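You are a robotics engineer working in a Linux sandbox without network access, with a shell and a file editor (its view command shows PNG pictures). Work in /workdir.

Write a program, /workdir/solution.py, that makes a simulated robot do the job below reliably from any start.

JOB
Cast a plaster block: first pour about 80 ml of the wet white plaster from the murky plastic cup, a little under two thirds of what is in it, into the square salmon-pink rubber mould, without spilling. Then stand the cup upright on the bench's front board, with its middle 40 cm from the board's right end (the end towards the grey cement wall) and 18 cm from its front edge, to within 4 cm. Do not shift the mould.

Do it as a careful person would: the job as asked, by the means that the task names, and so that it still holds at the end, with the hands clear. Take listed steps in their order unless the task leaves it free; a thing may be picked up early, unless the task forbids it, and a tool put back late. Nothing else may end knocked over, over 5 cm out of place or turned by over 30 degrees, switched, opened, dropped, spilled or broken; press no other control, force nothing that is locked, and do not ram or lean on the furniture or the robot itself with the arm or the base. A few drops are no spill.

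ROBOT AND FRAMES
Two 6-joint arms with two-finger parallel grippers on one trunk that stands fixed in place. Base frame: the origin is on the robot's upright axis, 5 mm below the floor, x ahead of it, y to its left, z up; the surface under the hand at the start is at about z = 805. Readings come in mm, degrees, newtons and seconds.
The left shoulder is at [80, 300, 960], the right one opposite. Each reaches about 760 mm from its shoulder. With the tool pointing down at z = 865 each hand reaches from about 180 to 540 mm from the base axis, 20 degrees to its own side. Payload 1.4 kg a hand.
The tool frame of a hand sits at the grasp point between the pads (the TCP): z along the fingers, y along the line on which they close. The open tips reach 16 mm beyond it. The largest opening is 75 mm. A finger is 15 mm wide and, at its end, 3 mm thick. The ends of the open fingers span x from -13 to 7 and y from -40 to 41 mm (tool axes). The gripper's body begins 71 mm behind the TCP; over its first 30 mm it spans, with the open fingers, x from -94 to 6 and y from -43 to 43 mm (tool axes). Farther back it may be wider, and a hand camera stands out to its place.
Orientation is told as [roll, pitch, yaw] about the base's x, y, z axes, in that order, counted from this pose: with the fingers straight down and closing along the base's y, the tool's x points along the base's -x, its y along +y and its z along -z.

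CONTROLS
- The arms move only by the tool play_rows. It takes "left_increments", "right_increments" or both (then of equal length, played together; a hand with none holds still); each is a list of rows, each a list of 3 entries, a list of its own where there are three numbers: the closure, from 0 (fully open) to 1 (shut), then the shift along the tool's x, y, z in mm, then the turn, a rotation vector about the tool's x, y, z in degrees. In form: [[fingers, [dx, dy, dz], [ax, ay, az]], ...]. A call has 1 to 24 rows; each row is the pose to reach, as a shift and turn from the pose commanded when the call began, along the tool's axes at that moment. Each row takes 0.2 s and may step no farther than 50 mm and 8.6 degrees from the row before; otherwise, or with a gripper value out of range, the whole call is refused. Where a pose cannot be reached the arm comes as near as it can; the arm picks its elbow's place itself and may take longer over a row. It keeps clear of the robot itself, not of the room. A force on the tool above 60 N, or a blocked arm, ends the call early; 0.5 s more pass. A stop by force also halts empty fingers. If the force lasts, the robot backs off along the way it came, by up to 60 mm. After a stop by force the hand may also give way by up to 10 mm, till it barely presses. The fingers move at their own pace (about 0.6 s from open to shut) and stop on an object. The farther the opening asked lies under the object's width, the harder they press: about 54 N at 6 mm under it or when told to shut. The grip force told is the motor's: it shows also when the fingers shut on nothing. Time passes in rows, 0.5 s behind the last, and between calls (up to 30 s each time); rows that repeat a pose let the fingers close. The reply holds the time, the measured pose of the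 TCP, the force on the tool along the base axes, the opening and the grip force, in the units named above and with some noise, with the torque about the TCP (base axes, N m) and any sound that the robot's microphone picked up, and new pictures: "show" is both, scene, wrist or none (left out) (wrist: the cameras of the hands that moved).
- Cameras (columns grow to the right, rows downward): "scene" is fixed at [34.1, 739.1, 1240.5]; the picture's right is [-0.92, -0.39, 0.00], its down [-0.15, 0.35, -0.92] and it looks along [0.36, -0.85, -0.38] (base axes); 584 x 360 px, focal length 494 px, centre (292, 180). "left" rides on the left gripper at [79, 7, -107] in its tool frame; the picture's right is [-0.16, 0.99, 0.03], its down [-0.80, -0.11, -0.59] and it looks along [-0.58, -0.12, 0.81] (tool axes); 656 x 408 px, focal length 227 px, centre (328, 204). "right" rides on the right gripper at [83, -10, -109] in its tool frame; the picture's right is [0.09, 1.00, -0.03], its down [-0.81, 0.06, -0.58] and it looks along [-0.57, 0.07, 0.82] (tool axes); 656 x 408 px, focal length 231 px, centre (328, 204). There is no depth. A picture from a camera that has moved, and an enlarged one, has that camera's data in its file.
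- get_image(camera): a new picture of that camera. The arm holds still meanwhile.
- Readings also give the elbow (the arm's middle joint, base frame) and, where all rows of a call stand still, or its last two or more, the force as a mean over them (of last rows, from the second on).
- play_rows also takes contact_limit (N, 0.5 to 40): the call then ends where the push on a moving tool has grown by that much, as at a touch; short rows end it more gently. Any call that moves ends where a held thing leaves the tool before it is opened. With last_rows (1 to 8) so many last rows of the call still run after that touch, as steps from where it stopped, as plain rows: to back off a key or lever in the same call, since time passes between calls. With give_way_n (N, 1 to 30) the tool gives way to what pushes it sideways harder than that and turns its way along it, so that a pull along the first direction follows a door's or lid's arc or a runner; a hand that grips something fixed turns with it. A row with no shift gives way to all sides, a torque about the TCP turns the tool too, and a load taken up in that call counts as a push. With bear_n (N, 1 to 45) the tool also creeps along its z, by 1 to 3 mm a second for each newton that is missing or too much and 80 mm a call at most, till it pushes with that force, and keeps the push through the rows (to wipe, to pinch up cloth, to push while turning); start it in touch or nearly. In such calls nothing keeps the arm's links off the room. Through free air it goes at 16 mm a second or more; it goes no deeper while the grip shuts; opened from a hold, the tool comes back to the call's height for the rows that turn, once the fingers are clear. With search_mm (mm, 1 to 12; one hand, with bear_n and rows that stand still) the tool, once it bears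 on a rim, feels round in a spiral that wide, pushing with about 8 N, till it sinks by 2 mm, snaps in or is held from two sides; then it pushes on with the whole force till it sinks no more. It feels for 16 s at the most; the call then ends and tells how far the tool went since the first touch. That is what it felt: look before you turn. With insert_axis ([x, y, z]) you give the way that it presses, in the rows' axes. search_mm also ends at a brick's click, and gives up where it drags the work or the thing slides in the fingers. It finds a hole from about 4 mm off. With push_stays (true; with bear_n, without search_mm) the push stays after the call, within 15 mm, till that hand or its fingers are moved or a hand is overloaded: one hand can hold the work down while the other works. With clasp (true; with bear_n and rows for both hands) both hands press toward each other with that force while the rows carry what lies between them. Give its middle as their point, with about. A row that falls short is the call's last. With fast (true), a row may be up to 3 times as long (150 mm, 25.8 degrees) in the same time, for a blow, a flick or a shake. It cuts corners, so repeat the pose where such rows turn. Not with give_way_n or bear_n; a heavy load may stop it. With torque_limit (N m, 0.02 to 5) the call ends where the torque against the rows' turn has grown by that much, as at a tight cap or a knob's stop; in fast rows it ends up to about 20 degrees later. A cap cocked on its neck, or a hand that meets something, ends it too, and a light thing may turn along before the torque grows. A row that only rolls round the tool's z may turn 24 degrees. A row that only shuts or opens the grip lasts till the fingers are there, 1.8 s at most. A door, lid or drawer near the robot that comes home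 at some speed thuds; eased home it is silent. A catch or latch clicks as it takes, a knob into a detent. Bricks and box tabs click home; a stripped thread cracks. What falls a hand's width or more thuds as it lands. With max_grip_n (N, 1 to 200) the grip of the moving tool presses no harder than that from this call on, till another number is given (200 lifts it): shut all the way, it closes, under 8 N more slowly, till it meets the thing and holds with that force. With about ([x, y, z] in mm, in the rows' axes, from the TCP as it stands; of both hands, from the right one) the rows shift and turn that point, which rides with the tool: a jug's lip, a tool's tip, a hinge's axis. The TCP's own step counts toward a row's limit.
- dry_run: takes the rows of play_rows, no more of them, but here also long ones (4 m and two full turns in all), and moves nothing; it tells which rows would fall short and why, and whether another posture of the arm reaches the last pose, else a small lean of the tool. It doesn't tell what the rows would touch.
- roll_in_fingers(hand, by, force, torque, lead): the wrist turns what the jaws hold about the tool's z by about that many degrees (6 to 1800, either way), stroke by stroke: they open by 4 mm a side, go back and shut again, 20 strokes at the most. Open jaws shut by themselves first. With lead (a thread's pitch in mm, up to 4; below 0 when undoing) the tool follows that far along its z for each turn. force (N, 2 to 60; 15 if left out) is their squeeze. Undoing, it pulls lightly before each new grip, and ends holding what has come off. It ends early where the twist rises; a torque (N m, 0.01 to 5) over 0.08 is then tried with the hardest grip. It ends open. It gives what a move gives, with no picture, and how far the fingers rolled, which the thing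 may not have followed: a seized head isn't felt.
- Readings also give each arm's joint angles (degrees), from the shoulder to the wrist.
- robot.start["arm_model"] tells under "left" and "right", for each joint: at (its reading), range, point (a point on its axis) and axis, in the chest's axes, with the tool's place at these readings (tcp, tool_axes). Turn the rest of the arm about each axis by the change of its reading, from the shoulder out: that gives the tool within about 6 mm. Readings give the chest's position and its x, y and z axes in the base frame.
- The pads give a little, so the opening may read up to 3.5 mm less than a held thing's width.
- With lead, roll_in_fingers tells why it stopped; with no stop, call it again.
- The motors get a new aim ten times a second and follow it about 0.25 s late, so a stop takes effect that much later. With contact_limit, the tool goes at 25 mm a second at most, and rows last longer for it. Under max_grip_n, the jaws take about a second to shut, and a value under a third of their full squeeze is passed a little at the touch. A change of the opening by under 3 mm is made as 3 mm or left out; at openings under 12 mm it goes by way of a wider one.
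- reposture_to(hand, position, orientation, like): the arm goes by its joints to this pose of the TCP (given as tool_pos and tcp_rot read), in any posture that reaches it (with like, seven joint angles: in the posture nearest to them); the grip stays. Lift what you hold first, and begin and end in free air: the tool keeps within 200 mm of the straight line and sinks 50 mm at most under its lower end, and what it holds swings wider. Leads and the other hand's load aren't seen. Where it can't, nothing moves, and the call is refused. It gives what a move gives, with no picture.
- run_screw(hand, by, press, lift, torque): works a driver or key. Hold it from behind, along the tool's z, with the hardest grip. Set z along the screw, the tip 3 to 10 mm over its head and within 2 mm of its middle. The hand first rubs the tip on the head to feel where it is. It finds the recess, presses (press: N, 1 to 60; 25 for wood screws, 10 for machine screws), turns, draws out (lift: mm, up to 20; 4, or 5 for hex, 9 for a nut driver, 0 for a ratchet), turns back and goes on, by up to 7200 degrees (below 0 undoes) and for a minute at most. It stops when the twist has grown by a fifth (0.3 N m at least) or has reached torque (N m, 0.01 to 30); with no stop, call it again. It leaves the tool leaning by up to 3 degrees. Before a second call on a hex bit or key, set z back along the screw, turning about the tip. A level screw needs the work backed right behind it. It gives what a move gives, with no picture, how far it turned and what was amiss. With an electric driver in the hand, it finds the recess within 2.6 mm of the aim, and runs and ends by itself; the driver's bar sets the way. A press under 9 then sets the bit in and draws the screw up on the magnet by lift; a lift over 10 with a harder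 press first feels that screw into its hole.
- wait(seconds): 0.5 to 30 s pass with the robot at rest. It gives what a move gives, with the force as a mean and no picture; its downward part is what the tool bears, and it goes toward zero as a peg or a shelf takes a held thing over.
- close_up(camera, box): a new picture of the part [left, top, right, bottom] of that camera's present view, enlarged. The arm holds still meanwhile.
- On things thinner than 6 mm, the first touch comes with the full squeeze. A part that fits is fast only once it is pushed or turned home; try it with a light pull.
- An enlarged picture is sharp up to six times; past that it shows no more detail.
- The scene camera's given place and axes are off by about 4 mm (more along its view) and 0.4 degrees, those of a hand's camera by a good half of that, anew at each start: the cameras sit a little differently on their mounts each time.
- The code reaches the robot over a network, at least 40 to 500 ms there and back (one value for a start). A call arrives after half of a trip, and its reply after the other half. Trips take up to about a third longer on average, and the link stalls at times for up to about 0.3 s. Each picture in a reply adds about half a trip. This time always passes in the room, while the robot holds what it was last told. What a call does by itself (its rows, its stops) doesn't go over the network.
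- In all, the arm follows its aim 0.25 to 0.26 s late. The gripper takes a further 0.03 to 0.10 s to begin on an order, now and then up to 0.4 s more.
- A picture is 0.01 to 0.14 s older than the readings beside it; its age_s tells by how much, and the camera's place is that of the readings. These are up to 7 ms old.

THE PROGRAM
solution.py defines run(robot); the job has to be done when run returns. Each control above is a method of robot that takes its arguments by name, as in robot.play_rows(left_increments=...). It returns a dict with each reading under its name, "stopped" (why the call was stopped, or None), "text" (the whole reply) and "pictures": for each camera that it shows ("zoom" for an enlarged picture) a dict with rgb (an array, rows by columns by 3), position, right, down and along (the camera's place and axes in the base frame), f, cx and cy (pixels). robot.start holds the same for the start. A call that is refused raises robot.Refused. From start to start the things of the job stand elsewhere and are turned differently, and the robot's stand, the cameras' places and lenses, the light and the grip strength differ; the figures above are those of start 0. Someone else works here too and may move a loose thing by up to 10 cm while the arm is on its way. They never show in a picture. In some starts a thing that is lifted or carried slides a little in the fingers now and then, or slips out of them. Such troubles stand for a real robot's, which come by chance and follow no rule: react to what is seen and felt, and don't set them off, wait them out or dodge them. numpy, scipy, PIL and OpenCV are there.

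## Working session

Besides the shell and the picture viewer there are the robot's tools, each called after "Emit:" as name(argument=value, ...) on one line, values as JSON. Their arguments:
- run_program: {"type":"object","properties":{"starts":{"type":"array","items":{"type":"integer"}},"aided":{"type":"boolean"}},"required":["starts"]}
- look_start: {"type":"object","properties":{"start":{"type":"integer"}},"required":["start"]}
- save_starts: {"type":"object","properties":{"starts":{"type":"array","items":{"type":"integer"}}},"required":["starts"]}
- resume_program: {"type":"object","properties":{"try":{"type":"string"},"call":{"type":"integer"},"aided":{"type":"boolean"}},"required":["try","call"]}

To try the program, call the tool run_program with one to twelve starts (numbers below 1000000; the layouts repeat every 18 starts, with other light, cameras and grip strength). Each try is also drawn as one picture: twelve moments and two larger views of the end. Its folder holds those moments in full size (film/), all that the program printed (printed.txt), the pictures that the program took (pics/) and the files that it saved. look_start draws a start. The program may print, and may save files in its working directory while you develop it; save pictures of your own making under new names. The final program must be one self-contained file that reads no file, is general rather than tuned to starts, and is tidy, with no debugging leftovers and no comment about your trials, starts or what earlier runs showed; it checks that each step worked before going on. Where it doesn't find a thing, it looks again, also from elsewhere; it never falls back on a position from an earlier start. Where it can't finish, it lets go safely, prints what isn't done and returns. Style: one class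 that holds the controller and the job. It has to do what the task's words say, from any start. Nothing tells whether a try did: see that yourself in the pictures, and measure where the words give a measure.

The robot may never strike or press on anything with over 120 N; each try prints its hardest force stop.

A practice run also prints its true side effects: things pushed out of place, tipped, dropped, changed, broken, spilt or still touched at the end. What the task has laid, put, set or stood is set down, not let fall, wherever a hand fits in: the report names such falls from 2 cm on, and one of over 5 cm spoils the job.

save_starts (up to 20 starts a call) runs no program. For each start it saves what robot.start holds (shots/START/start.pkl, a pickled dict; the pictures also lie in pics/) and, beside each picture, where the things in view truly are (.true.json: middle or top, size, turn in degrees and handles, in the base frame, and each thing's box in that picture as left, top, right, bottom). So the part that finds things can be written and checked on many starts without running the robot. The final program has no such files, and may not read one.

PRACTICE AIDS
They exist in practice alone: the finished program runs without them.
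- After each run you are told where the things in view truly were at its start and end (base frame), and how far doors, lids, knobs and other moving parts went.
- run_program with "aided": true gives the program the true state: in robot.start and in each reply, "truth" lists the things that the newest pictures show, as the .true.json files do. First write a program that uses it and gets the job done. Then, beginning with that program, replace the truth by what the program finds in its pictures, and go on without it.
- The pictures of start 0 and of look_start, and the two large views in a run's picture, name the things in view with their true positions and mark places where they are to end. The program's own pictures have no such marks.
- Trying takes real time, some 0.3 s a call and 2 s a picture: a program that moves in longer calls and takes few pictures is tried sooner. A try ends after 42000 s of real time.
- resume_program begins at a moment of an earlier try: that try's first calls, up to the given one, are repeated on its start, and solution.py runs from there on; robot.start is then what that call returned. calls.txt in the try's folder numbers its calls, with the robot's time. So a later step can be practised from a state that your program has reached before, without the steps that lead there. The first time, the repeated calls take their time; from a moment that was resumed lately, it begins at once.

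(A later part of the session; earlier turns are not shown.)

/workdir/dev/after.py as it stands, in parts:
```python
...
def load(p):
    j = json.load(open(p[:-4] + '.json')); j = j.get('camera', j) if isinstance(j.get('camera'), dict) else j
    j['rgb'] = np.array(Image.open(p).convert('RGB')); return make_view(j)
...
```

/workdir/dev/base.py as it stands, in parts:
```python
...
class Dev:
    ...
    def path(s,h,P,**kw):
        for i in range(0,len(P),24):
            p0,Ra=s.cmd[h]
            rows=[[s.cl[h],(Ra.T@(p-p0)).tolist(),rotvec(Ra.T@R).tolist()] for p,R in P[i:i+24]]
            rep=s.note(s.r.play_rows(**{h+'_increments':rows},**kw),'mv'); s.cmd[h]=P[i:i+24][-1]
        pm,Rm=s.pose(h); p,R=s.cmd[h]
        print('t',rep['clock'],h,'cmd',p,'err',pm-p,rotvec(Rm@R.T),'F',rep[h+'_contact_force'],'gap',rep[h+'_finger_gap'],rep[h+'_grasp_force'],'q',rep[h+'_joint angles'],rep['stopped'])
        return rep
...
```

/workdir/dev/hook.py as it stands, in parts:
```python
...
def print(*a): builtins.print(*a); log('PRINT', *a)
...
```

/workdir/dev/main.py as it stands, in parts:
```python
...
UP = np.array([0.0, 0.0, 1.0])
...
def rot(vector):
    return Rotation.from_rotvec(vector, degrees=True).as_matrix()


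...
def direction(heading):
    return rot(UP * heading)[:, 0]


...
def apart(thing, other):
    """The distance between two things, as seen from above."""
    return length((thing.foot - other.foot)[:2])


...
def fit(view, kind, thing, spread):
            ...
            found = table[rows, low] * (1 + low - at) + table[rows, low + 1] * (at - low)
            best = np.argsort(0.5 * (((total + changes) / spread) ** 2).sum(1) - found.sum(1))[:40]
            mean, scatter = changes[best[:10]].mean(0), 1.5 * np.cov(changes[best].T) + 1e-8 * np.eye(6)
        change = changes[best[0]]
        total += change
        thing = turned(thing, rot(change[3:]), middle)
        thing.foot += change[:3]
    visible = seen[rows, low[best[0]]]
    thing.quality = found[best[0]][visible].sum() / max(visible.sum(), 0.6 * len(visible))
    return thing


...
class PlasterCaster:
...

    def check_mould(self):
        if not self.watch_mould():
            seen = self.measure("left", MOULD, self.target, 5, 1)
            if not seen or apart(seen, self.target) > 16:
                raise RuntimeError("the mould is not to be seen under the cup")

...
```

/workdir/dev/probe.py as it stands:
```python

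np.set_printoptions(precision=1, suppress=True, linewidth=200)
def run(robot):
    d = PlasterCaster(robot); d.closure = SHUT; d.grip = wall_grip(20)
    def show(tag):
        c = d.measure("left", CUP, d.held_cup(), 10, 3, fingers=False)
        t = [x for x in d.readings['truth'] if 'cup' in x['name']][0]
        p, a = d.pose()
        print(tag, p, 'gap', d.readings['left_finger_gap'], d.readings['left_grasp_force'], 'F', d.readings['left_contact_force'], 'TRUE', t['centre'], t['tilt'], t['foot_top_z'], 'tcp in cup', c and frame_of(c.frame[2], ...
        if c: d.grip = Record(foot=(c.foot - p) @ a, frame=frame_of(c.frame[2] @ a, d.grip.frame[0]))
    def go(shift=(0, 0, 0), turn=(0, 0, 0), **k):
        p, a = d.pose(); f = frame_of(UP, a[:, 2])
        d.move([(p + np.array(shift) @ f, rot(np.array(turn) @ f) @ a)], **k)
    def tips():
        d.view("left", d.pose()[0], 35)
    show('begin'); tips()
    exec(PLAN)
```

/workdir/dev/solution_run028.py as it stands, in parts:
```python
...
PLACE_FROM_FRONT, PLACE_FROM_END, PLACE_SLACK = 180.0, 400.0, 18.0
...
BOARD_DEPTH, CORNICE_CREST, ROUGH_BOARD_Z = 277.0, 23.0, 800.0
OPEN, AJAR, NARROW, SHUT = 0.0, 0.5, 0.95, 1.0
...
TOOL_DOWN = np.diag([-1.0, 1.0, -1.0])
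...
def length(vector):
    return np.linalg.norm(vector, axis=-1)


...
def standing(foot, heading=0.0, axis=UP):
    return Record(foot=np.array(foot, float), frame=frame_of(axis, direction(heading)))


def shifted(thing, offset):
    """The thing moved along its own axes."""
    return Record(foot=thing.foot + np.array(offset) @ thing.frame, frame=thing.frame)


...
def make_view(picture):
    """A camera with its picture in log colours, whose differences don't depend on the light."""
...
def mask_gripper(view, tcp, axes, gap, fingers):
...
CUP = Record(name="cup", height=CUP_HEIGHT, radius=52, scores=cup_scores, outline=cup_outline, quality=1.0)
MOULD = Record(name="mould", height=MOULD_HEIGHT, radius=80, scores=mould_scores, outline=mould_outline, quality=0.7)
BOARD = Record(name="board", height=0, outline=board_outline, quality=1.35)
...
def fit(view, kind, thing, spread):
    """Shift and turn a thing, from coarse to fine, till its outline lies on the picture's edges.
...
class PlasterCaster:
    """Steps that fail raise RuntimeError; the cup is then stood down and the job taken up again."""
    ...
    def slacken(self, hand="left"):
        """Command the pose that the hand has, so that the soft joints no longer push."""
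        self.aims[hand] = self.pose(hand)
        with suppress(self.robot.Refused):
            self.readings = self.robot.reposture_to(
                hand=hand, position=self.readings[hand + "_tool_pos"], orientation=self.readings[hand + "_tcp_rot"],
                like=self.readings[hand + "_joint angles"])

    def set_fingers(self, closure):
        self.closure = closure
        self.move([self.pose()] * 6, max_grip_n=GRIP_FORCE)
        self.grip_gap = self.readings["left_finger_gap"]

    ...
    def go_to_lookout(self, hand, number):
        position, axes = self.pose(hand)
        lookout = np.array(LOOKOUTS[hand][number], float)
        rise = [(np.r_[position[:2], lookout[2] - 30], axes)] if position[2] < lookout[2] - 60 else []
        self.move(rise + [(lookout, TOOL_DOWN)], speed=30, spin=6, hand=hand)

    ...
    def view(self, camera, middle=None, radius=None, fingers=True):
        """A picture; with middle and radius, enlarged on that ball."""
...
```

View /workdir/dev/m030.png

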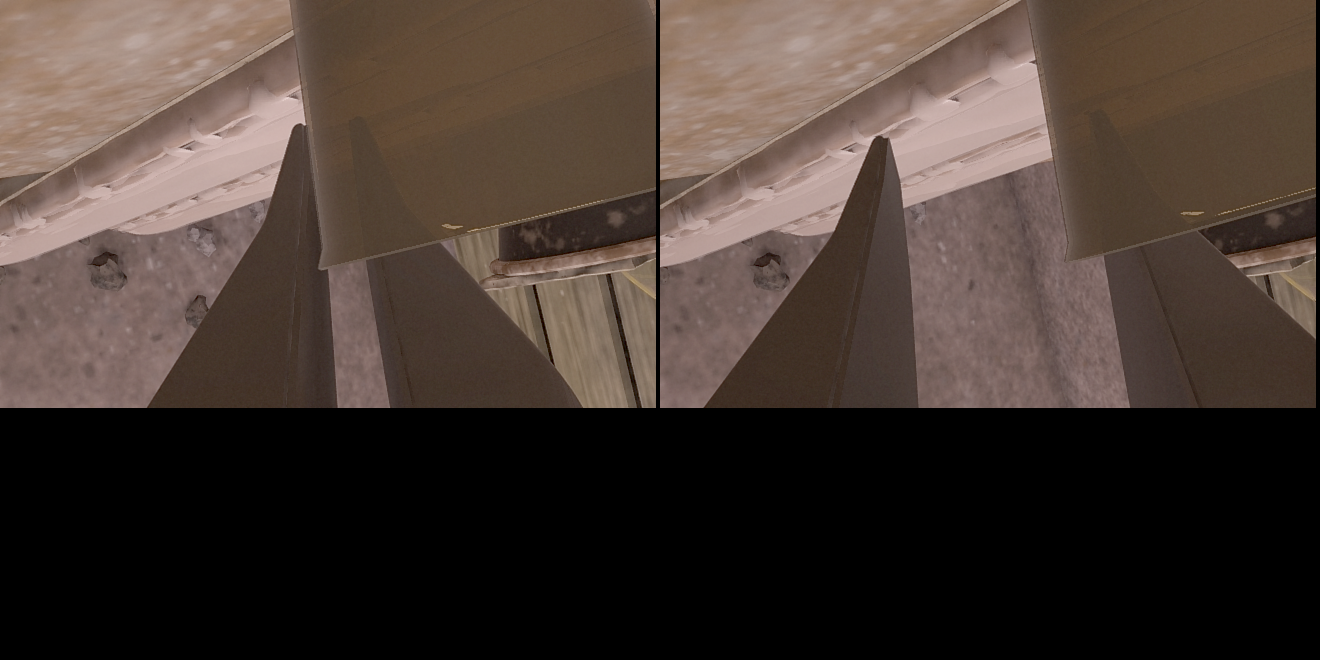

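```bash
cd /workdir/dev && cat > plan.py <<'EOF'
PLAN = '''
d.set_fingers(AJAR); show('ajar')
go((0, 0, -20)); show('down')
for i in range(3):
    go((0, 10, 0), speed=4); show('left')
for i in range(3):
    go((0, -10, 0), speed=4); show('right')
for i in range(3):
    go(turn=(0, 5, 0), spin=2); show('pitch+')
for i in range(5):
    go(turn=(0, -5, 0), spin=2); show('pitch-')
go(turn=(0, 10, 0), spin=2); show('pitch0')
d.slacken(); go((0, 0, 25)); show('up'); go((0, 0, 8)); show('up')
'''
EOF
cat solution_run028.py plan.py probe.py > ../solution.py
```

```text
(no output)
```

Emit:
resume_program(try="028_start121", call=108, aided=true)

```text
start 121: the program ran to its end; ended at 143 s after 62 calls; force stops 0; side effects: cup is still touched; picture: runs/031_start121/film.png
truly, at the start (base frame, mm): murky plastic cup middle [398.0, -75.0, 838.0], turned -30.0 degrees; square block mould middle [447.0, 176.0, 809.0], turned 26.0 degrees; right of the front board top [467.0, -247.0, 795.0], turned -84.0 degrees; front cornice mould middle [604.0, 423.0, 811.0], turned -84.0 degrees; back cornice mould middle [763.0, 439.0, 811.0], turned -84.0 degrees
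truly, at the end (base frame, mm): murky plastic cup middle [514.0, -109.0, 838.0], turned -6.0 degrees; square block mould middle [447.0, 176.0, 809.0], turned 26.0 degrees; right of the front board top [467.0, -247.0, 795.0], turned -84.0 degrees
 6.0] TRUE [509.0, -104.0, 839.0] 3 [794.0, 884.0] tcp in cup [ -5.8 -43.6  73.1] 1.6
left [ 487.7 -130.2  862.9] gap 37.4 0.1 F [-3.0, -1.0, 4.4] TRUE [509.0, -104.0, 839.0] 3 [794.0, 884.0] tcp in cup [ -6.1 -43.9  73. ] 1.59
left [ 501.2 -120.   864.2] gap 37.4 0.0 F [1.0, -1.2, 4.1] TRUE [515.0, -95.0, 839.0] 4 [793.0, 885.0] tcp in cup [ -0.4 -39.7  73.2] 1.66
left [ 505.7 -108.8  856.6] gap 37.4 0.1 F [-1.0, -0.4, 1.9] TRUE [515.0, -92.0, 838.0] 0 [795.0, 880.0] tcp in cup [ -2.4 -29.2  67.7] 1.53
right [ 503.  -111.9  856.2] gap 37.4 0.6 F [-2.1, 3.0, 0.7] TRUE [515.0, -91.0, 838.0] 0 [795.0, 880.0] tcp in cup [ -2.6 -29.9  67.5] 1.48
right [ 497.8 -119.6  857.2] gap 37.4 0.1 F [-4.8, 5.9, 2.1] TRUE [513.0, -92.0, 838.0] 0 [795.0, 880.0] tcp in cup [ -1.4 -38.   68.5] 1.49
right [ 491.6 -127.7  857.9] gap 37.4 0.0 F [-3.7, 4.9, 2.9] TRUE [510.0, -98.0, 840.0] 6 [792.0, 887.0] tcp in cup [  0.5 -39.1  70.9] 1.72
pitch+ [ 490.6 -128.6  856.4] gap 37.4 0.7 F [-4.7, 6.2, 0.5] TRUE [511.0, -99.0, 840.0] 6 [793.0, 887.0] tcp in cup [ -1.1 -40.2  68.9] 1.71
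pitch+ [ 489.7 -128.9  856.1] gap 37.4 0.2 F [-6.1, 6.1, 0.9] TRUE [511.0, -102.0, 840.0] 7 [793.0, 888.0] tcp in cup [ -2.1 -40.4  67.6] 1.55
pitch+ [ 489.3 -130.3  855.4] gap 37.4 0.5 F [-9.1, 8.3, -0.1] TRUE [511.0, -104.0, 841.0] 8 [792.0, 889.0] tcp in cup [ -0.7 -41.2  67.1] 1.41
pitch- [ 488.2 -129.2  854.2] gap 37.4 0.2 F [4.5, -4.7, 2.7] TRUE [510.0, -102.0, 840.0] 7 [792.0, 888.0] tcp in cup [ -0.4 -40.3  66.2] 1.55
pitch- [ 490.7 -128.   852.3] gap 37.4 0.9 F [6.8, -8.4, 1.6] TRUE [509.0, -100.0, 840.0] 6 [792.0, 887.0] tcp in cup [  1.3 -37.9  63.9] 1.65
pitch- [ 488.5 -127.8  852.5] gap 37.4 0.0 F [4.3, -6.8, 3.0] TRUE [508.0, -100.0, 841.0] 9 [792.0, 889.0] tcp in cup [  1.  -38.4  64.4] 1.6
pitch- [ 489.9 -130.5  853.9] gap 37.4 0.1 F [2.3, -2.5, 0.8] TRUE [509.0, -104.0, 842.0] 12 [793.0, 891.0] tcp in cup [  1.5 -37.9  65. ] 1.75
pitch- [ 491.  -132.7  856.3] gap 37.4 0.2 F [2.6, -3.6, 1.7] TRUE [510.0, -106.0, 842.0] 14 [791.0, 893.0] tcp in cup [  1.4 -38.   67.8] 1.76
pitch0 [ 485.9 -130.2  852.1] gap 37.4 0.0 F [-5.3, 4.0, 0.4] TRUE [508.0, -107.0, 842.0] 14 [792.0, 893.0] tcp in cup [ -6.3 -40.6  63.2] 1.1
up [ 483.6 -128.9  862.3] gap 37.4 0.1 F [-3.3, 4.2, -1.6] TRUE [511.0, -108.0, 841.0] 9 [793.0, 888.0] tcp in cup [ -7.5 -40.2  73.4] 1.46
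up [ 484.5 -130.1  872.9] gap 37.4 0.7 F [-0.8, 1.7, -3.3] TRUE [514.0, -109.0, 838.0] 2 [794.0, 882.0] tcp in cup [-13.6 -42.   83.1] 1.51
```

```bash
cd /workdir && cp dev/solution_run028.py solution.py && python3 - <<'EOF'
import glob, re
import numpy as np
out = []
for r in sorted(glob.glob('runs/02[0-467]_*')):
    V = re.findall(r' view \d+ \w+ (\S+) TRUE cup \[(.*?)\] t(\d+)', open(r + '/log.txt').read())
    for a, b in zip(V, V[1:]):
        if a[0].endswith('lower'):
            d = np.array(b[1].split(','), float) - np.array(a[1].split(','), float)
            out.append((round(float(np.linalg.norm(d[:2]))), r[5:], d.tolist(), a[2]))
print(len(out)); print(*sorted(out, reverse=True)[:8], sep='\n')
EOF
ls runs/028_start3007/pics/*.png | sed 's/.*\///;s/.png//' | head -110 | tr '\n' ' '
```

```text
78
(11, '026_start116', [-8.0, -7.0, -5.0], '13')
(4, '023_start45', [-2.0, 4.0, 0.0], '1')
(3, '027_start31', [-2.0, 2.0, -1.0], '3')
(3, '027_start116', [1.0, -3.0, -2.0], '3')
(3, '027_start112', [3.0, 0.0, -1.0], '5')
(3, '026_start110', [3.0, -1.0, 0.0], '1')
(3, '024_start64', [3.0, 1.0, -2.0], '3')
(2, '027_start34', [2.0, -1.0, -2.0], '5')
000_left 000_right 000_scene 002_right 005_scene 006_left 007_right 008_scene 009_zoom 010_scene 011_zoom 012_left 013_zoom 014_scene 015_zoom 016_left 017_zoom 019_scene 020_left 021_right 022_scene 023_zoom 024_scene 025_zoom 026_left 027_zoom 028_right 029_zoom 032_left 033_zoom 035_left 036_zoom 040_scene 041_left 042_right 043_scene 044_zoom 045_left 046_zoom 047_scene 048_zoom 049_left 050_zoom 051_scene 052_zoom 054_scene 055_left 056_right 057_scene 058_zoom 059_left 060_zoom 061_right 062_zoom 065_left 066_zoom 068_left 069_zoom 072_scene 073_left 074_right 075_scene 076_zoom 077_right 078_zoom 081_left 082_zoom 085_left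 086_zoom 092_left 093_zoom 098_left 099_zoom 105_left 106_zoom 107_scene 108_scene 109_zoom 110_scene 111_zoom 112_scene 113_zoom 115_left 116_zoom 117_scene 118_scene 119_zoom 120_scene 121_zoom 122_scene 123_zoom 125_left 126_zoom 127_left 128_zoom 135_scene 136_scene 137_zoom 138_scene 139_zoom 140_scene 141_zoom 142_left 143_zoom 144_left 145_zoom 151_left 152_zoom 156_left 157_zoom 
```

View /workdir/runs/028_start3007/film.png

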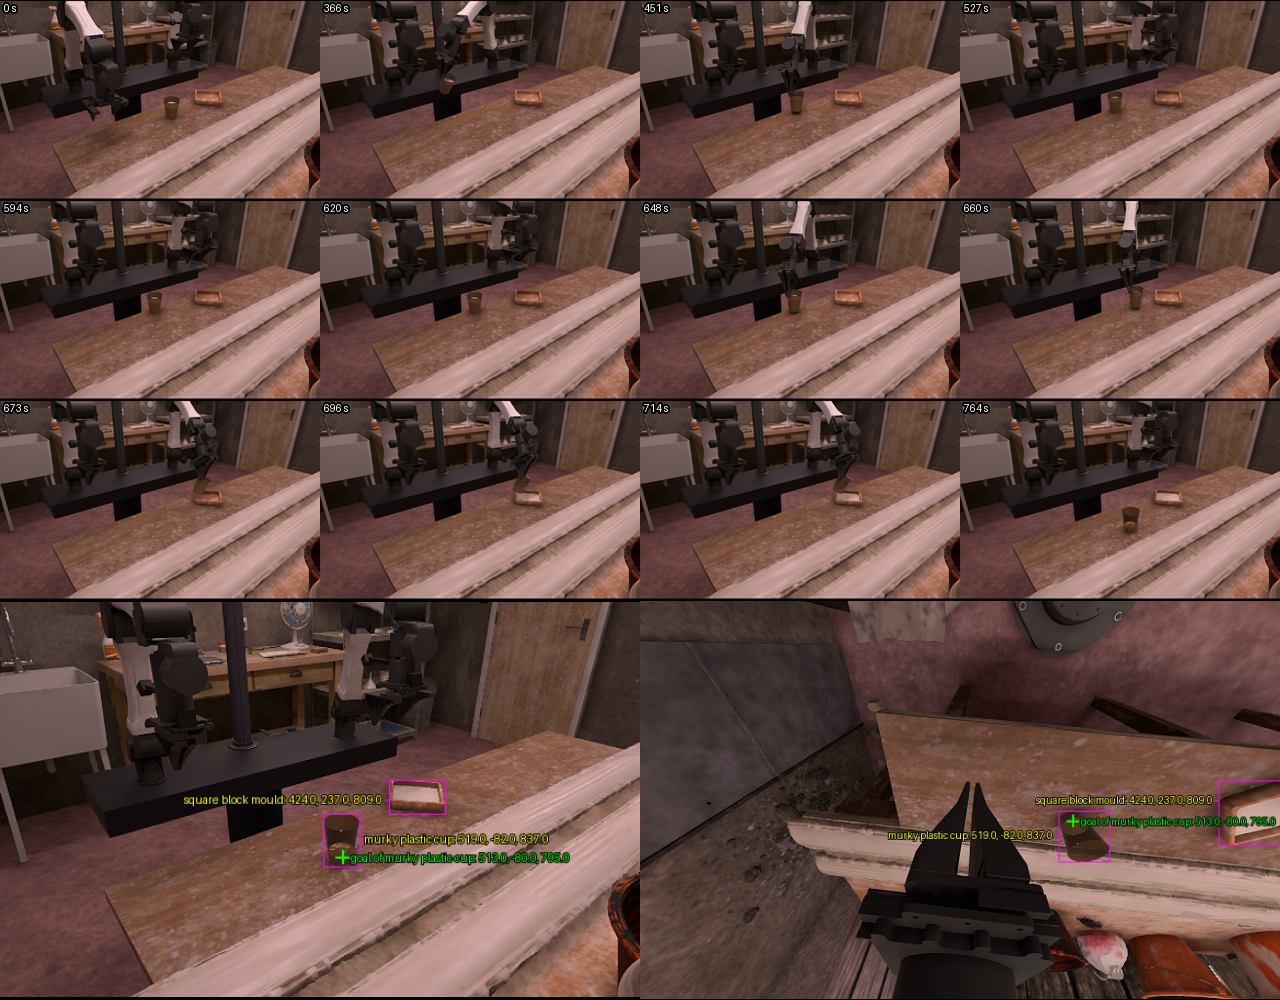

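```bash
cd /workdir && python3 - <<'EOF'
from PIL import Image, ImageDraw
r = 'runs/028_start3007/pics/'
names = ['005_scene', '006_left', '007_right', '009_zoom', '011_zoom', '013_zoom', '029_zoom', '033_zoom', '036_zoom', '062_zoom', '066_zoom', '069_zoom']
m = Image.new('RGB', (1500, 1244))
for i, n in enumerate(names):
    a = Image.open(r + n + '.png').convert('RGB').resize((500, 311), Image.LANCZOS); ImageDraw.Draw(a).text((3, 3), n, fill='yellow'); m.paste(a, (500 * (i % 3), 311 * (i // 3)))
m.save('dev/m3007.png')
EOF
```

```text
(no output)
```

View /workdir/dev/m3007.png

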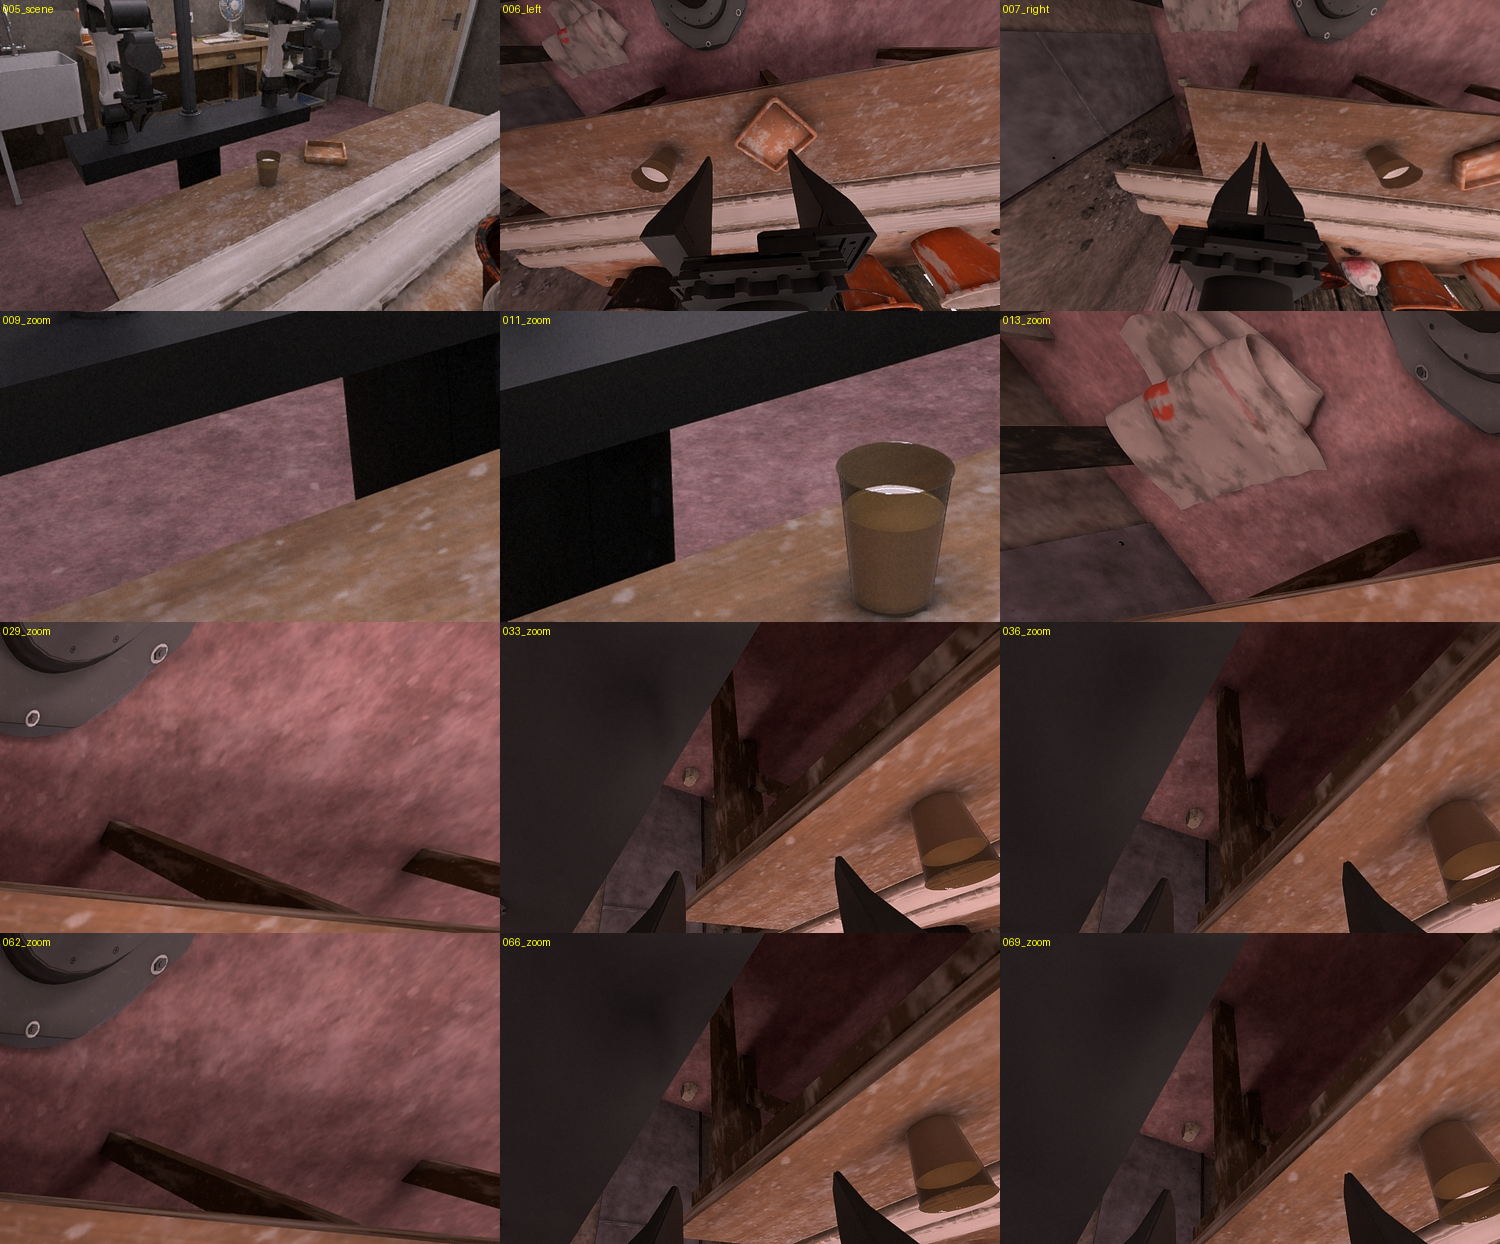

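```bash
cd /workdir/dev && ls ../shots | wc -l; nproc; df -h /workdir | tail -1; cat > survey.py <<'EOF'

import pickle
def run(robot):
    d = PlasterCaster(robot); T = {}; out = {}
    def keep(name, view):
        for t in d.readings.get('truth') or []: T[t['name']] = t
        pic = list(d.readings['pictures'].values())[0]
        out[name] = (pic, np.packbits(view.free))
    d.go_to_lookout("right", 0); d.go_to_lookout("left", 0)
    for c in ("scene", "left", "right"): keep(c, d.view(c))
    m = np.array(T['square block mould']['centre'], float)
    keep('scene_mould', d.view('scene', m, MOULD.radius + 22))
    keep('left_mould', d.view('left', m, MOULD.radius + 22))
    out['T'] = T
    pickle.dump(out, open('survey.pkl', 'wb'))
EOF
cat solution_run028.py survey.py > ../solution.py
```

```text
42
2
/dev/vda        252G   14G   68G  17% /
```

Emit:
run_program(starts=[3007,7000,7001,7002,7003,7004,7005,7006,7007,7008,7009,7010], aided=true)

```text
start 3007: the program ran to its end; ended at 4 s after 9 calls; force stops 0; side effects: none; picture: runs/032_start3007/film.png
truly, at the start (base frame, mm): murky plastic cup middle [445.0, -17.0, 837.0], turned 49.0 degrees; square block mould middle [424.0, 237.0, 809.0], turned -46.0 degrees; right of the front board top [476.0, -211.0, 795.0], turned -89.0 degrees
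truly, at the end (base frame, mm): murky plastic cup middle [445.0, -17.0, 837.0], turned 49.0 degrees; square block mould middle [424.0, 237.0, 809.0], turned -46.0 degrees; right of the front board top [476.0, -211.0, 795.0], turned -89.0 degrees

start 7000: the program ran to its end; ended at 6 s after 9 calls; force stops 0; side effects: none; picture: runs/032_start7000/film.png
truly, at the start (base frame, mm): murky plastic cup middle [428.0, 2.0, 844.0], turned -101.0 degrees; square block mould middle [446.0, 214.0, 816.0], turned 151.0 degrees; right of the front board top [464.0, -195.0, 802.0], turned -85.0 degrees; front cornice mould middle [606.0, 474.0, 818.0], turned -85.0 degrees; back cornice mould middle [766.0, 488.0, 818.0], turned -85.0 degrees
truly, at the end (base frame, mm): murky plastic cup middle [428.0, 2.0, 844.0], turned -101.0 degrees; square block mould middle [446.0, 214.0, 816.0], turned 151.0 degrees; right of the front board top [464.0, -195.0, 802.0], turned -85.0 degrees; front cornice mould middle [606.0, 474.0, 818.0], turned -85.0 degrees

start 7001: the program ran to its end; ended at 5 s after 9 calls; force stops 0; side effects: none; picture: runs/032_start7001/film.png
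truly, at the start (base frame, mm): murky plastic cup middle [418.0, 82.0, 840.0], turned -162.0 degrees; square block mould middle [382.0, 252.0, 811.0], turned -84.0 degrees; right of the front board top [481.0, -197.0, 797.0], turned -85.0 degrees; front cornice mould middle [620.0, 473.0, 813.0], turned -85.0 degrees; back cornice mould middle [779.0, 488.0, 813.0], turned -85.0 degrees
truly, at the end (base frame, mm): murky plastic cup middle [418.0, 82.0, 840.0], turned -162.0 degrees; square block mould middle [382.0, 252.0, 811.0], turned -84.0 degrees; right of the front board top [481.0, -197.0, 797.0], turned -85.0 degrees; front cornice mould middle [620.0, 473.0, 813.0], turned -85.0 degrees

start 7002: the program ran to its end; ended at 5 s after 9 calls; force stops 0; side effects: none; picture: runs/032_start7002/film.png
truly, at the start (base frame, mm): murky plastic cup middle [398.0, 25.0, 847.0], turned 69.0 degrees; square block mould middle [434.0, 204.0, 819.0], turned 58.0 degrees; right of the front board top [433.0, -204.0, 805.0], turned -86.0 degrees; front cornice mould middle [587.0, 463.0, 821.0], turned -86.0 degrees; back cornice mould middle [746.0, 474.0, 821.0], turned -86.0 degrees
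truly, at the end (base frame, mm): murky plastic cup middle [398.0, 25.0, 847.0], turned 69.0 degrees; square block mould middle [434.0, 204.0, 819.0], turned 58.0 degrees; right of the front board top [433.0, -204.0, 805.0], turned -86.0 degrees; front cornice mould middle [587.0, 463.0, 821.0], turned -86.0 degrees

start 7003: the program ran to its end; ended at 6 s after 9 calls; force stops 0; side effects: none; picture: runs/032_start7003/film.png
truly, at the start (base frame, mm): murky plastic cup middle [445.0, -17.0, 837.0], turned 49.0 degrees; square block mould middle [424.0, 237.0, 809.0], turned -46.0 degrees; right of the front board top [476.0, -211.0, 795.0], turned -89.0 degrees
truly, at the end (base frame, mm): murky plastic cup middle [445.0, -17.0, 837.0], turned 49.0 degrees; square block mould middle [424.0, 237.0, 809.0], turned -46.0 degrees; right of the front board top [476.0, -211.0, 795.0], turned -89.0 degrees

start 7004: the program ran to its end; ended at 7 s after 9 calls; force stops 0; side effects: none; picture: runs/032_start7004/film.png
truly, at the start (base frame, mm): murky plastic cup middle [422.0, -48.0, 840.0], turned -61.0 degrees; square block mould middle [492.0, 201.0, 811.0], turned -101.0 degrees; right of the front board top [413.0, -250.0, 797.0], turned -96.0 degrees; front cornice mould middle [681.0, 379.0, 813.0], turned -96.0 degrees
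truly, at the end (base frame, mm): murky plastic cup middle [422.0, -48.0, 840.0], turned -61.0 degrees; square block mould middle [492.0, 201.0, 811.0], turned -101.0 degrees; right of the front board top [413.0, -250.0, 797.0], turned -96.0 degrees; front cornice mould middle [681.0, 379.0, 813.0], turned -96.0 degrees

start 7005: the program ran to its end; ended at 5 s after 9 calls; force stops 0; side effects: none; picture: runs/032_start7005/film.png
truly, at the start (base frame, mm): murky plastic cup middle [362.0, 24.0, 840.0], turned 12.0 degrees; square block mould middle [493.0, 315.0, 812.0], turned -96.0 degrees; right of the front board top [413.0, -226.0, 798.0], turned -93.0 degrees; front cornice mould middle [648.0, 417.0, 814.0], turned -93.0 degrees; back cornice mould middle [807.0, 409.0, 814.0], turned -93.0 degrees
truly, at the end (base frame, mm): murky plastic cup middle [362.0, 24.0, 840.0], turned 12.0 degrees; square block mould middle [493.0, 315.0, 812.0], turned -96.0 degrees; right of the front board top [413.0, -226.0, 798.0], turned -93.0 degrees; front cornice mould middle [648.0, 417.0, 814.0], turned -93.0 degrees

start 7006: the program ran to its end; ended at 5 s after 9 calls; force stops 0; side effects: none; picture: runs/032_start7006/film.png
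truly, at the start (base frame, mm): murky plastic cup middle [424.0, -27.0, 852.0], turned 77.0 degrees; square block mould middle [478.0, 215.0, 823.0], turned -16.0 degrees; right of the front board top [409.0, -291.0, 809.0], turned -96.0 degrees; front cornice mould middle [678.0, 338.0, 825.0], turned -96.0 degrees; back cornice mould middle [837.0, 321.0, 825.0], turned -96.0 degrees
truly, at the end (base frame, mm): murky plastic cup middle [424.0, -27.0, 852.0], turned 77.0 degrees; square block mould middle [478.0, 215.0, 823.0], turned -16.0 degrees; right of the front board top [409.0, -291.0, 809.0], turned -96.0 degrees; front cornice mould middle [678.0, 338.0, 825.0], turned -96.0 degrees

start 7007: the program ran to its end; ended at 10 s after 9 calls; force stops 0; side effects: none; picture: runs/032_start7007/film.png
truly, at the start (base frame, mm): murky plastic cup middle [473.0, 54.0, 844.0], turned 117.0 degrees; square block mould middle [389.0, 205.0, 816.0], turned 3.0 degrees; right of the front board top [467.0, -182.0, 802.0], turned -87.0 degrees; front cornice mould middle [636.0, 480.0, 818.0], turned -87.0 degrees; back cornice mould middle [796.0, 488.0, 818.0], turned -87.0 degrees
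truly, at the end (base frame, mm): murky plastic cup middle [473.0, 54.0, 844.0], turned 117.0 degrees; square block mould middle [389.0, 205.0, 816.0], turned 3.0 degrees; right of the front board top [467.0, -182.0, 802.0], turned -87.0 degrees; front cornice mould middle [636.0, 480.0, 818.0], turned -87.0 degrees

start 7008: the program ran to its end; ended at 5 s after 9 calls; force stops 0; side effects: none; picture: runs/032_start7008/film.png
truly, at the start (base frame, mm): murky plastic cup middle [473.0, 148.0, 851.0], turned -170.0 degrees; square block mould middle [323.0, 284.0, 822.0], turned 78.0 degrees; right of the front board top [437.0, -166.0, 808.0], turned -84.0 degrees; front cornice mould middle [566.0, 506.0, 824.0], turned -84.0 degrees; back cornice mould middle [725.0, 523.0, 824.0], turned -84.0 degrees
truly, at the end (base frame, mm): murky plastic cup middle [473.0, 148.0, 851.0], turned -170.0 degrees; square block mould middle [323.0, 284.0, 822.0], turned 78.0 degrees; right of the front board top [437.0, -166.0, 808.0], turned -84.0 degrees; front cornice mould middle [566.0, 506.0, 824.0], turned -84.0 degrees

start 7009: the program ran to its end; ended at 9 s after 9 calls; force stops 0; side effects: none; picture: runs/032_start7009/film.png
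truly, at the start (base frame, mm): murky plastic cup middle [415.0, -101.0, 838.0], turned -157.0 degrees; square block mould middle [464.0, 239.0, 809.0], turned -175.0 degrees; right of the front board top [462.0, -279.0, 795.0], turned -90.0 degrees; front cornice mould middle [662.0, 376.0, 811.0], turned -90.0 degrees; back cornice mould middle [822.0, 376.0, 811.0], turned -90.0 degrees
truly, at the end (base frame, mm): murky plastic cup middle [415.0, -101.0, 838.0], turned -157.0 degrees; square block mould middle [464.0, 239.0, 809.0], turned -175.0 degrees; right of the front board top [462.0, -279.0, 795.0], turned -90.0 degrees; front cornice mould middle [662.0, 376.0, 811.0], turned -90.0 degrees

start 7010: the program ran to its end; ended at 5 s after 9 calls; force stops 0; side effects: none; picture: runs/032_start7010/film.png
truly, at the start (base frame, mm): murky plastic cup middle [505.0, -52.0, 836.0], turned -128.0 degrees; square block mould middle [534.0, 204.0, 808.0], turned -106.0 degrees; right of the front board top [471.0, -277.0, 794.0], turned -94.0 degrees
truly, at the end (base frame, mm): murky plastic cup middle [505.0, -52.0, 836.0], turned -128.0 degrees; square block mould middle [534.0, 204.0, 808.0], turned -106.0 degrees; right of the front board top [471.0, -277.0, 794.0], turned -94.0 degrees
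```

```bash
cd /workdir && cp dev/solution_run028.py solution.py && cat > dev/sv.py <<'EOF'
import sys, glob, json, os, pickle
import numpy as np
from PIL import Image
sys.dont_write_bytecode = True
sys.path.insert(0, '/workdir/dev')
from main import *
np.set_printoptions(precision=2, suppress=True, linewidth=200)
def pic(p):
    j = json.load(open(p[:-4] + '.json')); j['rgb'] = np.array(Image.open(p).convert('RGB')); return j
def pose(last, h):
    return np.array(last[h + '_tool_pos']), Rotation.from_euler('xyz', last[h + '_tcp_rot'], degrees=True).as_matrix() @ TOOL_DOWN
def vload(p):
    d = pickle.load(open(p, 'rb')); v = make_view(d['pic'])
    if d['camera'] != 'scene': mask_gripper(v, *pose(d['last'], d['camera']), d['last'][d['camera'] + '_finger_gap'], d['fingers'])
    return v, d
def unpack(x):
    v = make_view(x[0]); v.free = np.unpackbits(x[1])[:v.free.size].reshape(v.free.shape); return v
def build():
    D, L = {}, {}
    for r in sorted(glob.glob('/workdir/runs/0[23]*')):
        s = int(r.split('start')[1]); e = {}
        if os.path.exists(r + '/survey.pkl'):
            e = pickle.load(open(r + '/survey.pkl', 'rb')); L[s % 18] = e['T']
        elif os.path.exists(r + '/v_004.pkl'):
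            for n in (2, 3, 4):
                v, d = vload(f'{r}/v_00{n}.pkl'); e[d['camera']] = (d['pic'], np.packbits(v.free))
            L[s % 18] = d['T']
        elif os.path.exists(r + '/pics/007_right.png') and s not in D:
            for n, c in ((5, 'scene'), (6, 'left'), (7, 'right')):
                p = pic(f'{r}/pics/00{n}_{c}.png'); v = make_view(p)
                if c != 'scene':
                    v0 = make_view(pic(f'{r}/pics/000_{c}.png')); R = v.axes.T @ v0.axes
                    mask_gripper(v, v.eye + R @ (np.array([397, 298 if c == 'left' else -299, 885]) - v0.eye), R @ TOOL_DOWN, 75 if c == 'left' else 15, True)
                e[c] = (p, np.packbits(v.free))
        if len(e) >= 3: D[s] = e
    for s, e in D.items():
        e['T'] = L[s % 18]; v = unpack(e['right'])
        b = max((fit(v, BOARD, standing([x, y, ROUGH_BOARD_Z]), [25, 25, 9, 2, 2, 5]) for x in range(230, 360, 60) for y in range(-620, -370, 60)), key=lambda b: b.quality)
        e['place'] = shifted(b, [PLACE_FROM_FRONT, PLACE_FROM_END, 0]); e['bq'] = b.quality
    pickle.dump(D, open('/workdir/dev/sv.pkl', 'wb'))
if __name__ == '__main__': build()
EOF
cd dev && time python3 sv.py && cat > sv1.py <<'EOF'
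from sv import *
D = pickle.load(open('sv.pkl', 'rb')); print(len(D), 'board q min', sorted(round(e['bq'], 2) for e in D.values())[:5])
x, y = np.meshgrid(np.arange(230, 640, 5.0), np.arange(-320, 480, 5.0), indexing="ij")
feet = np.c_[x.ravel(), y.ravel(), np.full(x.size, ROUGH_BOARD_Z)]
for kind, name in ((MOULD, 'square block mould'), (CUP, 'murky plastic cup')):
    res, depth, derr = [], [], []
    for s, e in D.items():
        t = np.array(e['T'][name]['centre'], float); t[2] = 800
        maps = {c: np.array([kind.scores(v, feet, h) for h in (range(0, 90, 10) if kind is MOULD else [0])]) for c in ('scene', 'left', 'right') for v in [unpack(e[c])]}
        each = [ndimage.maximum_filter(np.maximum(m.max(0), 0).reshape(x.shape), 7).ravel() for m in maps.values()]
        front = (feet - e['place'].foot) @ e['place'].frame[0] + PLACE_FROM_FRONT
        depth.append((t - e['place'].foot) @ e['place'].frame[0] + PLACE_FROM_FRONT)
        d = length(feet - t); row = [s]
        for votes in (sum(m ** 2 for m in each), sum(each), each[0]):
            for on in (1, (front > 20) & (front < BOARD_DEPTH)):
                w = votes * on; row.append(w[d < 35].max() / w[d > 80].max())
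        res.append(row)
    res = np.array(res); print(kind.name, 'depth', min(depth), max(depth))
    for k, n in enumerate(['sq', 'sq board', 'sum', 'sum board', 'scene', 'scene board']):
        o = res[np.argsort(res[:, k + 1])[:6]]; print('  ', n, [(int(a[0]), round(float(a[k + 1]), 2)) for a in o], 'median %.2f' % np.median(res[:, k + 1]))
EOF
time python3 sv1.py
```

```text
86 board q min [np.float64(1.5), np.float64(1.51), np.float64(1.53), np.float64(1.54), np.float64(1.56)]
mould depth 51.78949252830631 207.36652938083517
   sq [(3007, 0.71), (8, 1.51), (26, 1.99), (108, 2.01), (38, 2.12), (3009, 3.07)] median 6.76
   sq board [(8, 1.51), (108, 2.01), (38, 2.12), (3009, 3.07), (200001, 3.1), (54321, 3.34)] median 7.15
   sum [(3007, 1.02), (8, 1.47), (38, 1.59), (7002, 1.98), (108, 2.12), (40, 2.12)] median 3.10
   sum board [(8, 1.47), (38, 1.59), (7002, 1.98), (108, 2.12), (40, 2.12), (200001, 2.23)] median 3.17
   scene [(3007, 0.32), (8, 0.79), (26, 0.89), (7009, 1.04), (4, 1.04), (46, 1.12)] median 2.53
   scene board [(8, 1.03), (4, 1.04), (46, 1.12), (26, 1.29), (7002, 1.3), (3007, 1.34)] median 2.74
cup depth 81.33873803568149 197.7498312179171
   sq [(108, 3.38), (119, 3.76), (7002, 4.25), (50, 4.61), (120, 5.28), (125, 5.79)] median 13.93
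   sq board [(108, 3.38), (7002, 4.25), (50, 4.61), (120, 5.28), (119, 5.44), (125, 6.79)] median 16.90
   sum [(50, 2.13), (125, 2.25), (108, 2.5), (7001, 2.78), (119, 2.85), (23, 2.95)] median 4.51
   sum board [(50, 2.13), (108, 2.5), (119, 2.85), (125, 3.01), (120, 3.28), (24, 3.47)] median 5.55
   scene [(50, 0.42), (54321, 1.04), (200001, 1.13), (120, 1.17), (123, 1.17), (7005, 1.19)] median 2.31
   scene board [(50, 0.42), (54321, 1.04), (200001, 1.13), (120, 1.17), (123, 1.17), (61, 1.2)] median 2.55
real	2m28.080s
user	4m32.999s
sys	0m17.972s

real	1m38.800s
user	1m27.157s
sys	0m18.860s
```

```bash
cd /workdir/dev && python3 - <<'EOF'
s = open('main.py').read()
a = "    thing.quality = found[best[0]][visible].sum()"
assert s.count(a) == 1
s = s.replace(a, "    thing.pieces = found[best[0]], visible  #DEV\n" + a)
open('main.py', 'w').write(s)
EOF
cat > sv2.py <<'EOF'
import os
os.environ['OMP_NUM_THREADS'] = os.environ['OPENBLAS_NUM_THREADS'] = '1'
from sv import *
from multiprocessing import Pool
cv2.setNumThreads(1)
def go(v, kind, g, shift, lean):
    t = (wide_fit if shift > 6 else fit)(v, kind, g, np.array([shift] * 3 + [lean, lean, 5 * (kind is MOULD)], float))
    sizes = [len(e[0]) for e in kind.outline(v, t)]
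    return t, sizes
def work(r):
    rng = np.random.default_rng(1); out = []; seen = {}
    for f in sorted(glob.glob(r + '/fit_*.pkl')):
        F = pickle.load(open(f, 'rb'))
        if F['kind'] != 'mould': continue
        v, d = vload(f.replace('fit_', 'v_')); key = (d['camera'], d['where'].split('>')[-3:][0] if d['camera'] == 'scene' else d['where'], F['shift'])
        seen[key] = seen.get(key, 0) + 1
        if seen[key] > (2 if 'check_mould' in d['where'] else 1): continue
        g = Record(foot=F['guess'][0], frame=F['guess'][1]); true = length((g.foot - d['T']['square block mould']['centre'])[:2]) < 45
        t, z = go(v, MOULD, g, F['shift'], F['lean']); out.append((f[14:], key, true, t.quality, t.pieces, z, apart(t, g)))
        if seen[key] == 1:
            for k in range(2):
                g2 = Record(foot=t.foot + direction(rng.uniform(0, 360)) * rng.uniform(55, 100), frame=t.frame @ rot(UP * k * rng.uniform(0, 90)))
                t2, z = go(v, MOULD, g2, F['shift'], F['lean'])
                if apart(t2, t) > 35: out.append((f[14:], key, False, t2.quality, t2.pieces, z, apart(t2, g2)))
    return out
if __name__ == '__main__':
    R = sorted(glob.glob('/workdir/runs/02[0-467]_*')); R = list({r.split('start')[1]: r for r in R}.values())
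    with Pool(2) as p: out = sum(p.map(work, R, 1), [])
    pickle.dump(out, open('sv2.pkl', 'wb'))
EOF
time python3 sv2.py; cat > sv3.py <<'EOF'
import pickle, numpy as np
np.set_printoptions(precision=2, suppress=True, linewidth=200)
O = pickle.load(open('sv2.pkl', 'rb'))
def pad(p):
    f, v = p; x = f[v]; return np.sort(np.r_[x, np.zeros(max(0, int(0.6 * len(v)) - len(x)))])
M = {'mean': lambda o: o[3], 'median': lambda o: np.median(pad(o[4])), 'low60': lambda o: pad(o[4])[:int(0.6 * len(pad(o[4])))].mean(), 'clip1': lambda o: np.minimum(pad(o[4]), 1).mean(), 'q30': lambda o: np.quantile(pad(o[4]), 0.3)}
for key in sorted({o[1] for o in O}):
    print(key, sum(o[1] == key and o[2] for o in O), sum(o[1] == key and not o[2] for o in O))
    for n, m in M.items():
        t = np.sort([m(o) for o in O if o[1] == key and o[2]]); f = np.sort([m(o) for o in O if o[1] == key and not o[2]])[::-1]
        print('   %-6s true' % n, t[:5], 'med %.2f' % np.median(t), ' false', f[:5])
EOF
python3 sv3.py
```

```text
('left', 'pour>check_mould', 5) 22 22
   mean   true [0.64 0.7  0.71 0.72 0.73] med 0.82  false [0.52 0.51 0.5  0.5  0.48]
   median true [0.14 0.18 0.31 0.34 0.39] med 0.72  false [0.42 0.31 0.25 0.24 0.23]
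   low60  true [0.05 0.07 0.08 0.1  0.11] med 0.21  false [0.07 0.05 0.03 0.01 0.01]
   clip1  true [0.43 0.46 0.46 0.46 0.47] med 0.53  false [0.4  0.36 0.36 0.34 0.33]
   q30    true [0.   0.01 0.01 0.02 0.02] med 0.10  false [0.14 0.13 0.09 0.05 0.03]
('left', 'sight_mould', 15) 57 106
   mean   true [1.01 1.01 1.02 1.05 1.06] med 1.17  false [0.87 0.87 0.84 0.81 0.81]
   median true [1.   1.05 1.12 1.15 1.17] med 1.32  false [1.03 0.95 0.91 0.78 0.78]
   low60  true [0.58 0.6  0.6  0.61 0.62] med 0.78  false [0.38 0.37 0.26 0.26 0.25]
   clip1  true [0.72 0.73 0.73 0.73 0.73] med 0.80  false [0.62 0.61 0.56 0.56 0.55]
   q30    true [0.65 0.67 0.72 0.74 0.76] med 0.98  false [0.27 0.25 0.24 0.24 0.23]
('left', 'sight_mould>find>search', 9) 1 2
   mean   true [1.25] med 1.25  false [0.6  0.27]
   median true [1.11] med 1.11  false [0.38 0.21]
   low60  true [0.86] med 0.86  false [0.07 0.03]
   clip1  true [0.87] med 0.87  false [0.42 0.26]
   q30    true [0.85] med 0.85  false [ 0.   -0.02]
('scene', 'carry', 9) 31 65
   mean   true [0.83 0.89 1.01 1.02 1.03] med 1.09  false [1.   0.67 0.63 0.62 0.58]
   median true [0.76 0.85 0.91 0.96 0.99] med 1.15  false [1.02 0.51 0.45 0.38 0.38]
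   low60  true [0.38 0.49 0.51 0.55 0.59] med 0.69  false [0.63 0.11 0.09 0.09 0.07]
   clip1  true [0.62 0.69 0.69 0.72 0.73] med 0.78  false [0.77 0.43 0.43 0.42 0.38]
   q30    true [0.38 0.5  0.54 0.57 0.58] med 0.71  false [0.62 0.1  0.1  0.08 0.08]
('scene', 'check_mould', 9) 42 42
   mean   true [0.89 0.91 0.91 0.92 0.94] med 1.05  false [0.88 0.71 0.71 0.7  0.67]
   median true [0.68 0.71 0.81 0.84 0.85] med 1.06  false [1.09 0.57 0.56 0.48 0.44]
   low60  true [0.33 0.38 0.45 0.46 0.48] med 0.59  false [0.41 0.21 0.15 0.14 0.1 ]
   clip1  true [0.59 0.62 0.66 0.66 0.67] med 0.74  false [0.63 0.53 0.47 0.45 0.44]
   q30    true [0.25 0.35 0.42 0.44 0.46] med 0.65  false [0.58 0.21 0.15 0.12 0.11]
('scene', 'go_over_mould', 5) 33 42
   mean   true [0.78 0.92 0.92 0.93 0.97] med 1.05  false [0.57 0.53 0.5  0.5  0.44]
   median true [0.61 0.75 0.9  0.93 0.93] med 1.04  false [0.51 0.41 0.27 0.25 0.24]
   low60  true [0.3  0.51 0.53 0.53 0.53] med 0.65  false [ 0.07  0.04  0.01  0.   -0.  ]
   clip1  true [0.58 0.71 0.71 0.71 0.71] med 0.78  false [0.4  0.4  0.38 0.33 0.33]
   q30    true [0.38 0.55 0.55 0.58 0.58] med 0.69  false [0.04 0.02 0.01 0.01 0.01]
('scene', 'pour', 5) 72 72
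   mean   true [0.77 0.81 0.82 0.84 0.86] med 0.98  false [0.94 0.61 0.6  0.59 0.58]
   median true [0.72 0.72 0.74 0.76 0.79] med 1.03  false [1.16 0.36 0.33 0.32 0.32]
   low60  true [0.29 0.33 0.34 0.39 0.39] med 0.56  false [0.44 0.12 0.09 0.08 0.07]
   clip1  true [0.57 0.59 0.6  0.62 0.62] med 0.72  false [0.64 0.45 0.43 0.41 0.4 ]
   q30    true [0.29 0.31 0.32 0.33 0.34] med 0.62  false [0.38 0.18 0.11 0.09 0.08]
('scene', 'sight_mould', 9) 55 116
   mean   true [0.79 0.86 0.88 0.94 0.97] med 1.08  false [1.03 0.73 0.63 0.63 0.62]
   median true [0.77 0.82 0.83 0.83 0.86] med 1.06  false [0.94 0.5  0.48 0.46 0.39]
   low60  true [0.4  0.47 0.47 0.49 0.51] med 0.64  false [0.54 0.13 0.12 0.1  0.1 ]
   clip1  true [0.63 0.68 0.68 0.69 0.7 ] med 0.77  false [0.72 0.47 0.45 0.44 0.43]
   q30    true [0.49 0.5  0.5  0.51 0.52] med 0.68  false [0.66 0.18 0.1  0.09 0.09]
real	3m37.859s
user	5m42.009s
sys	1m25.883s
```

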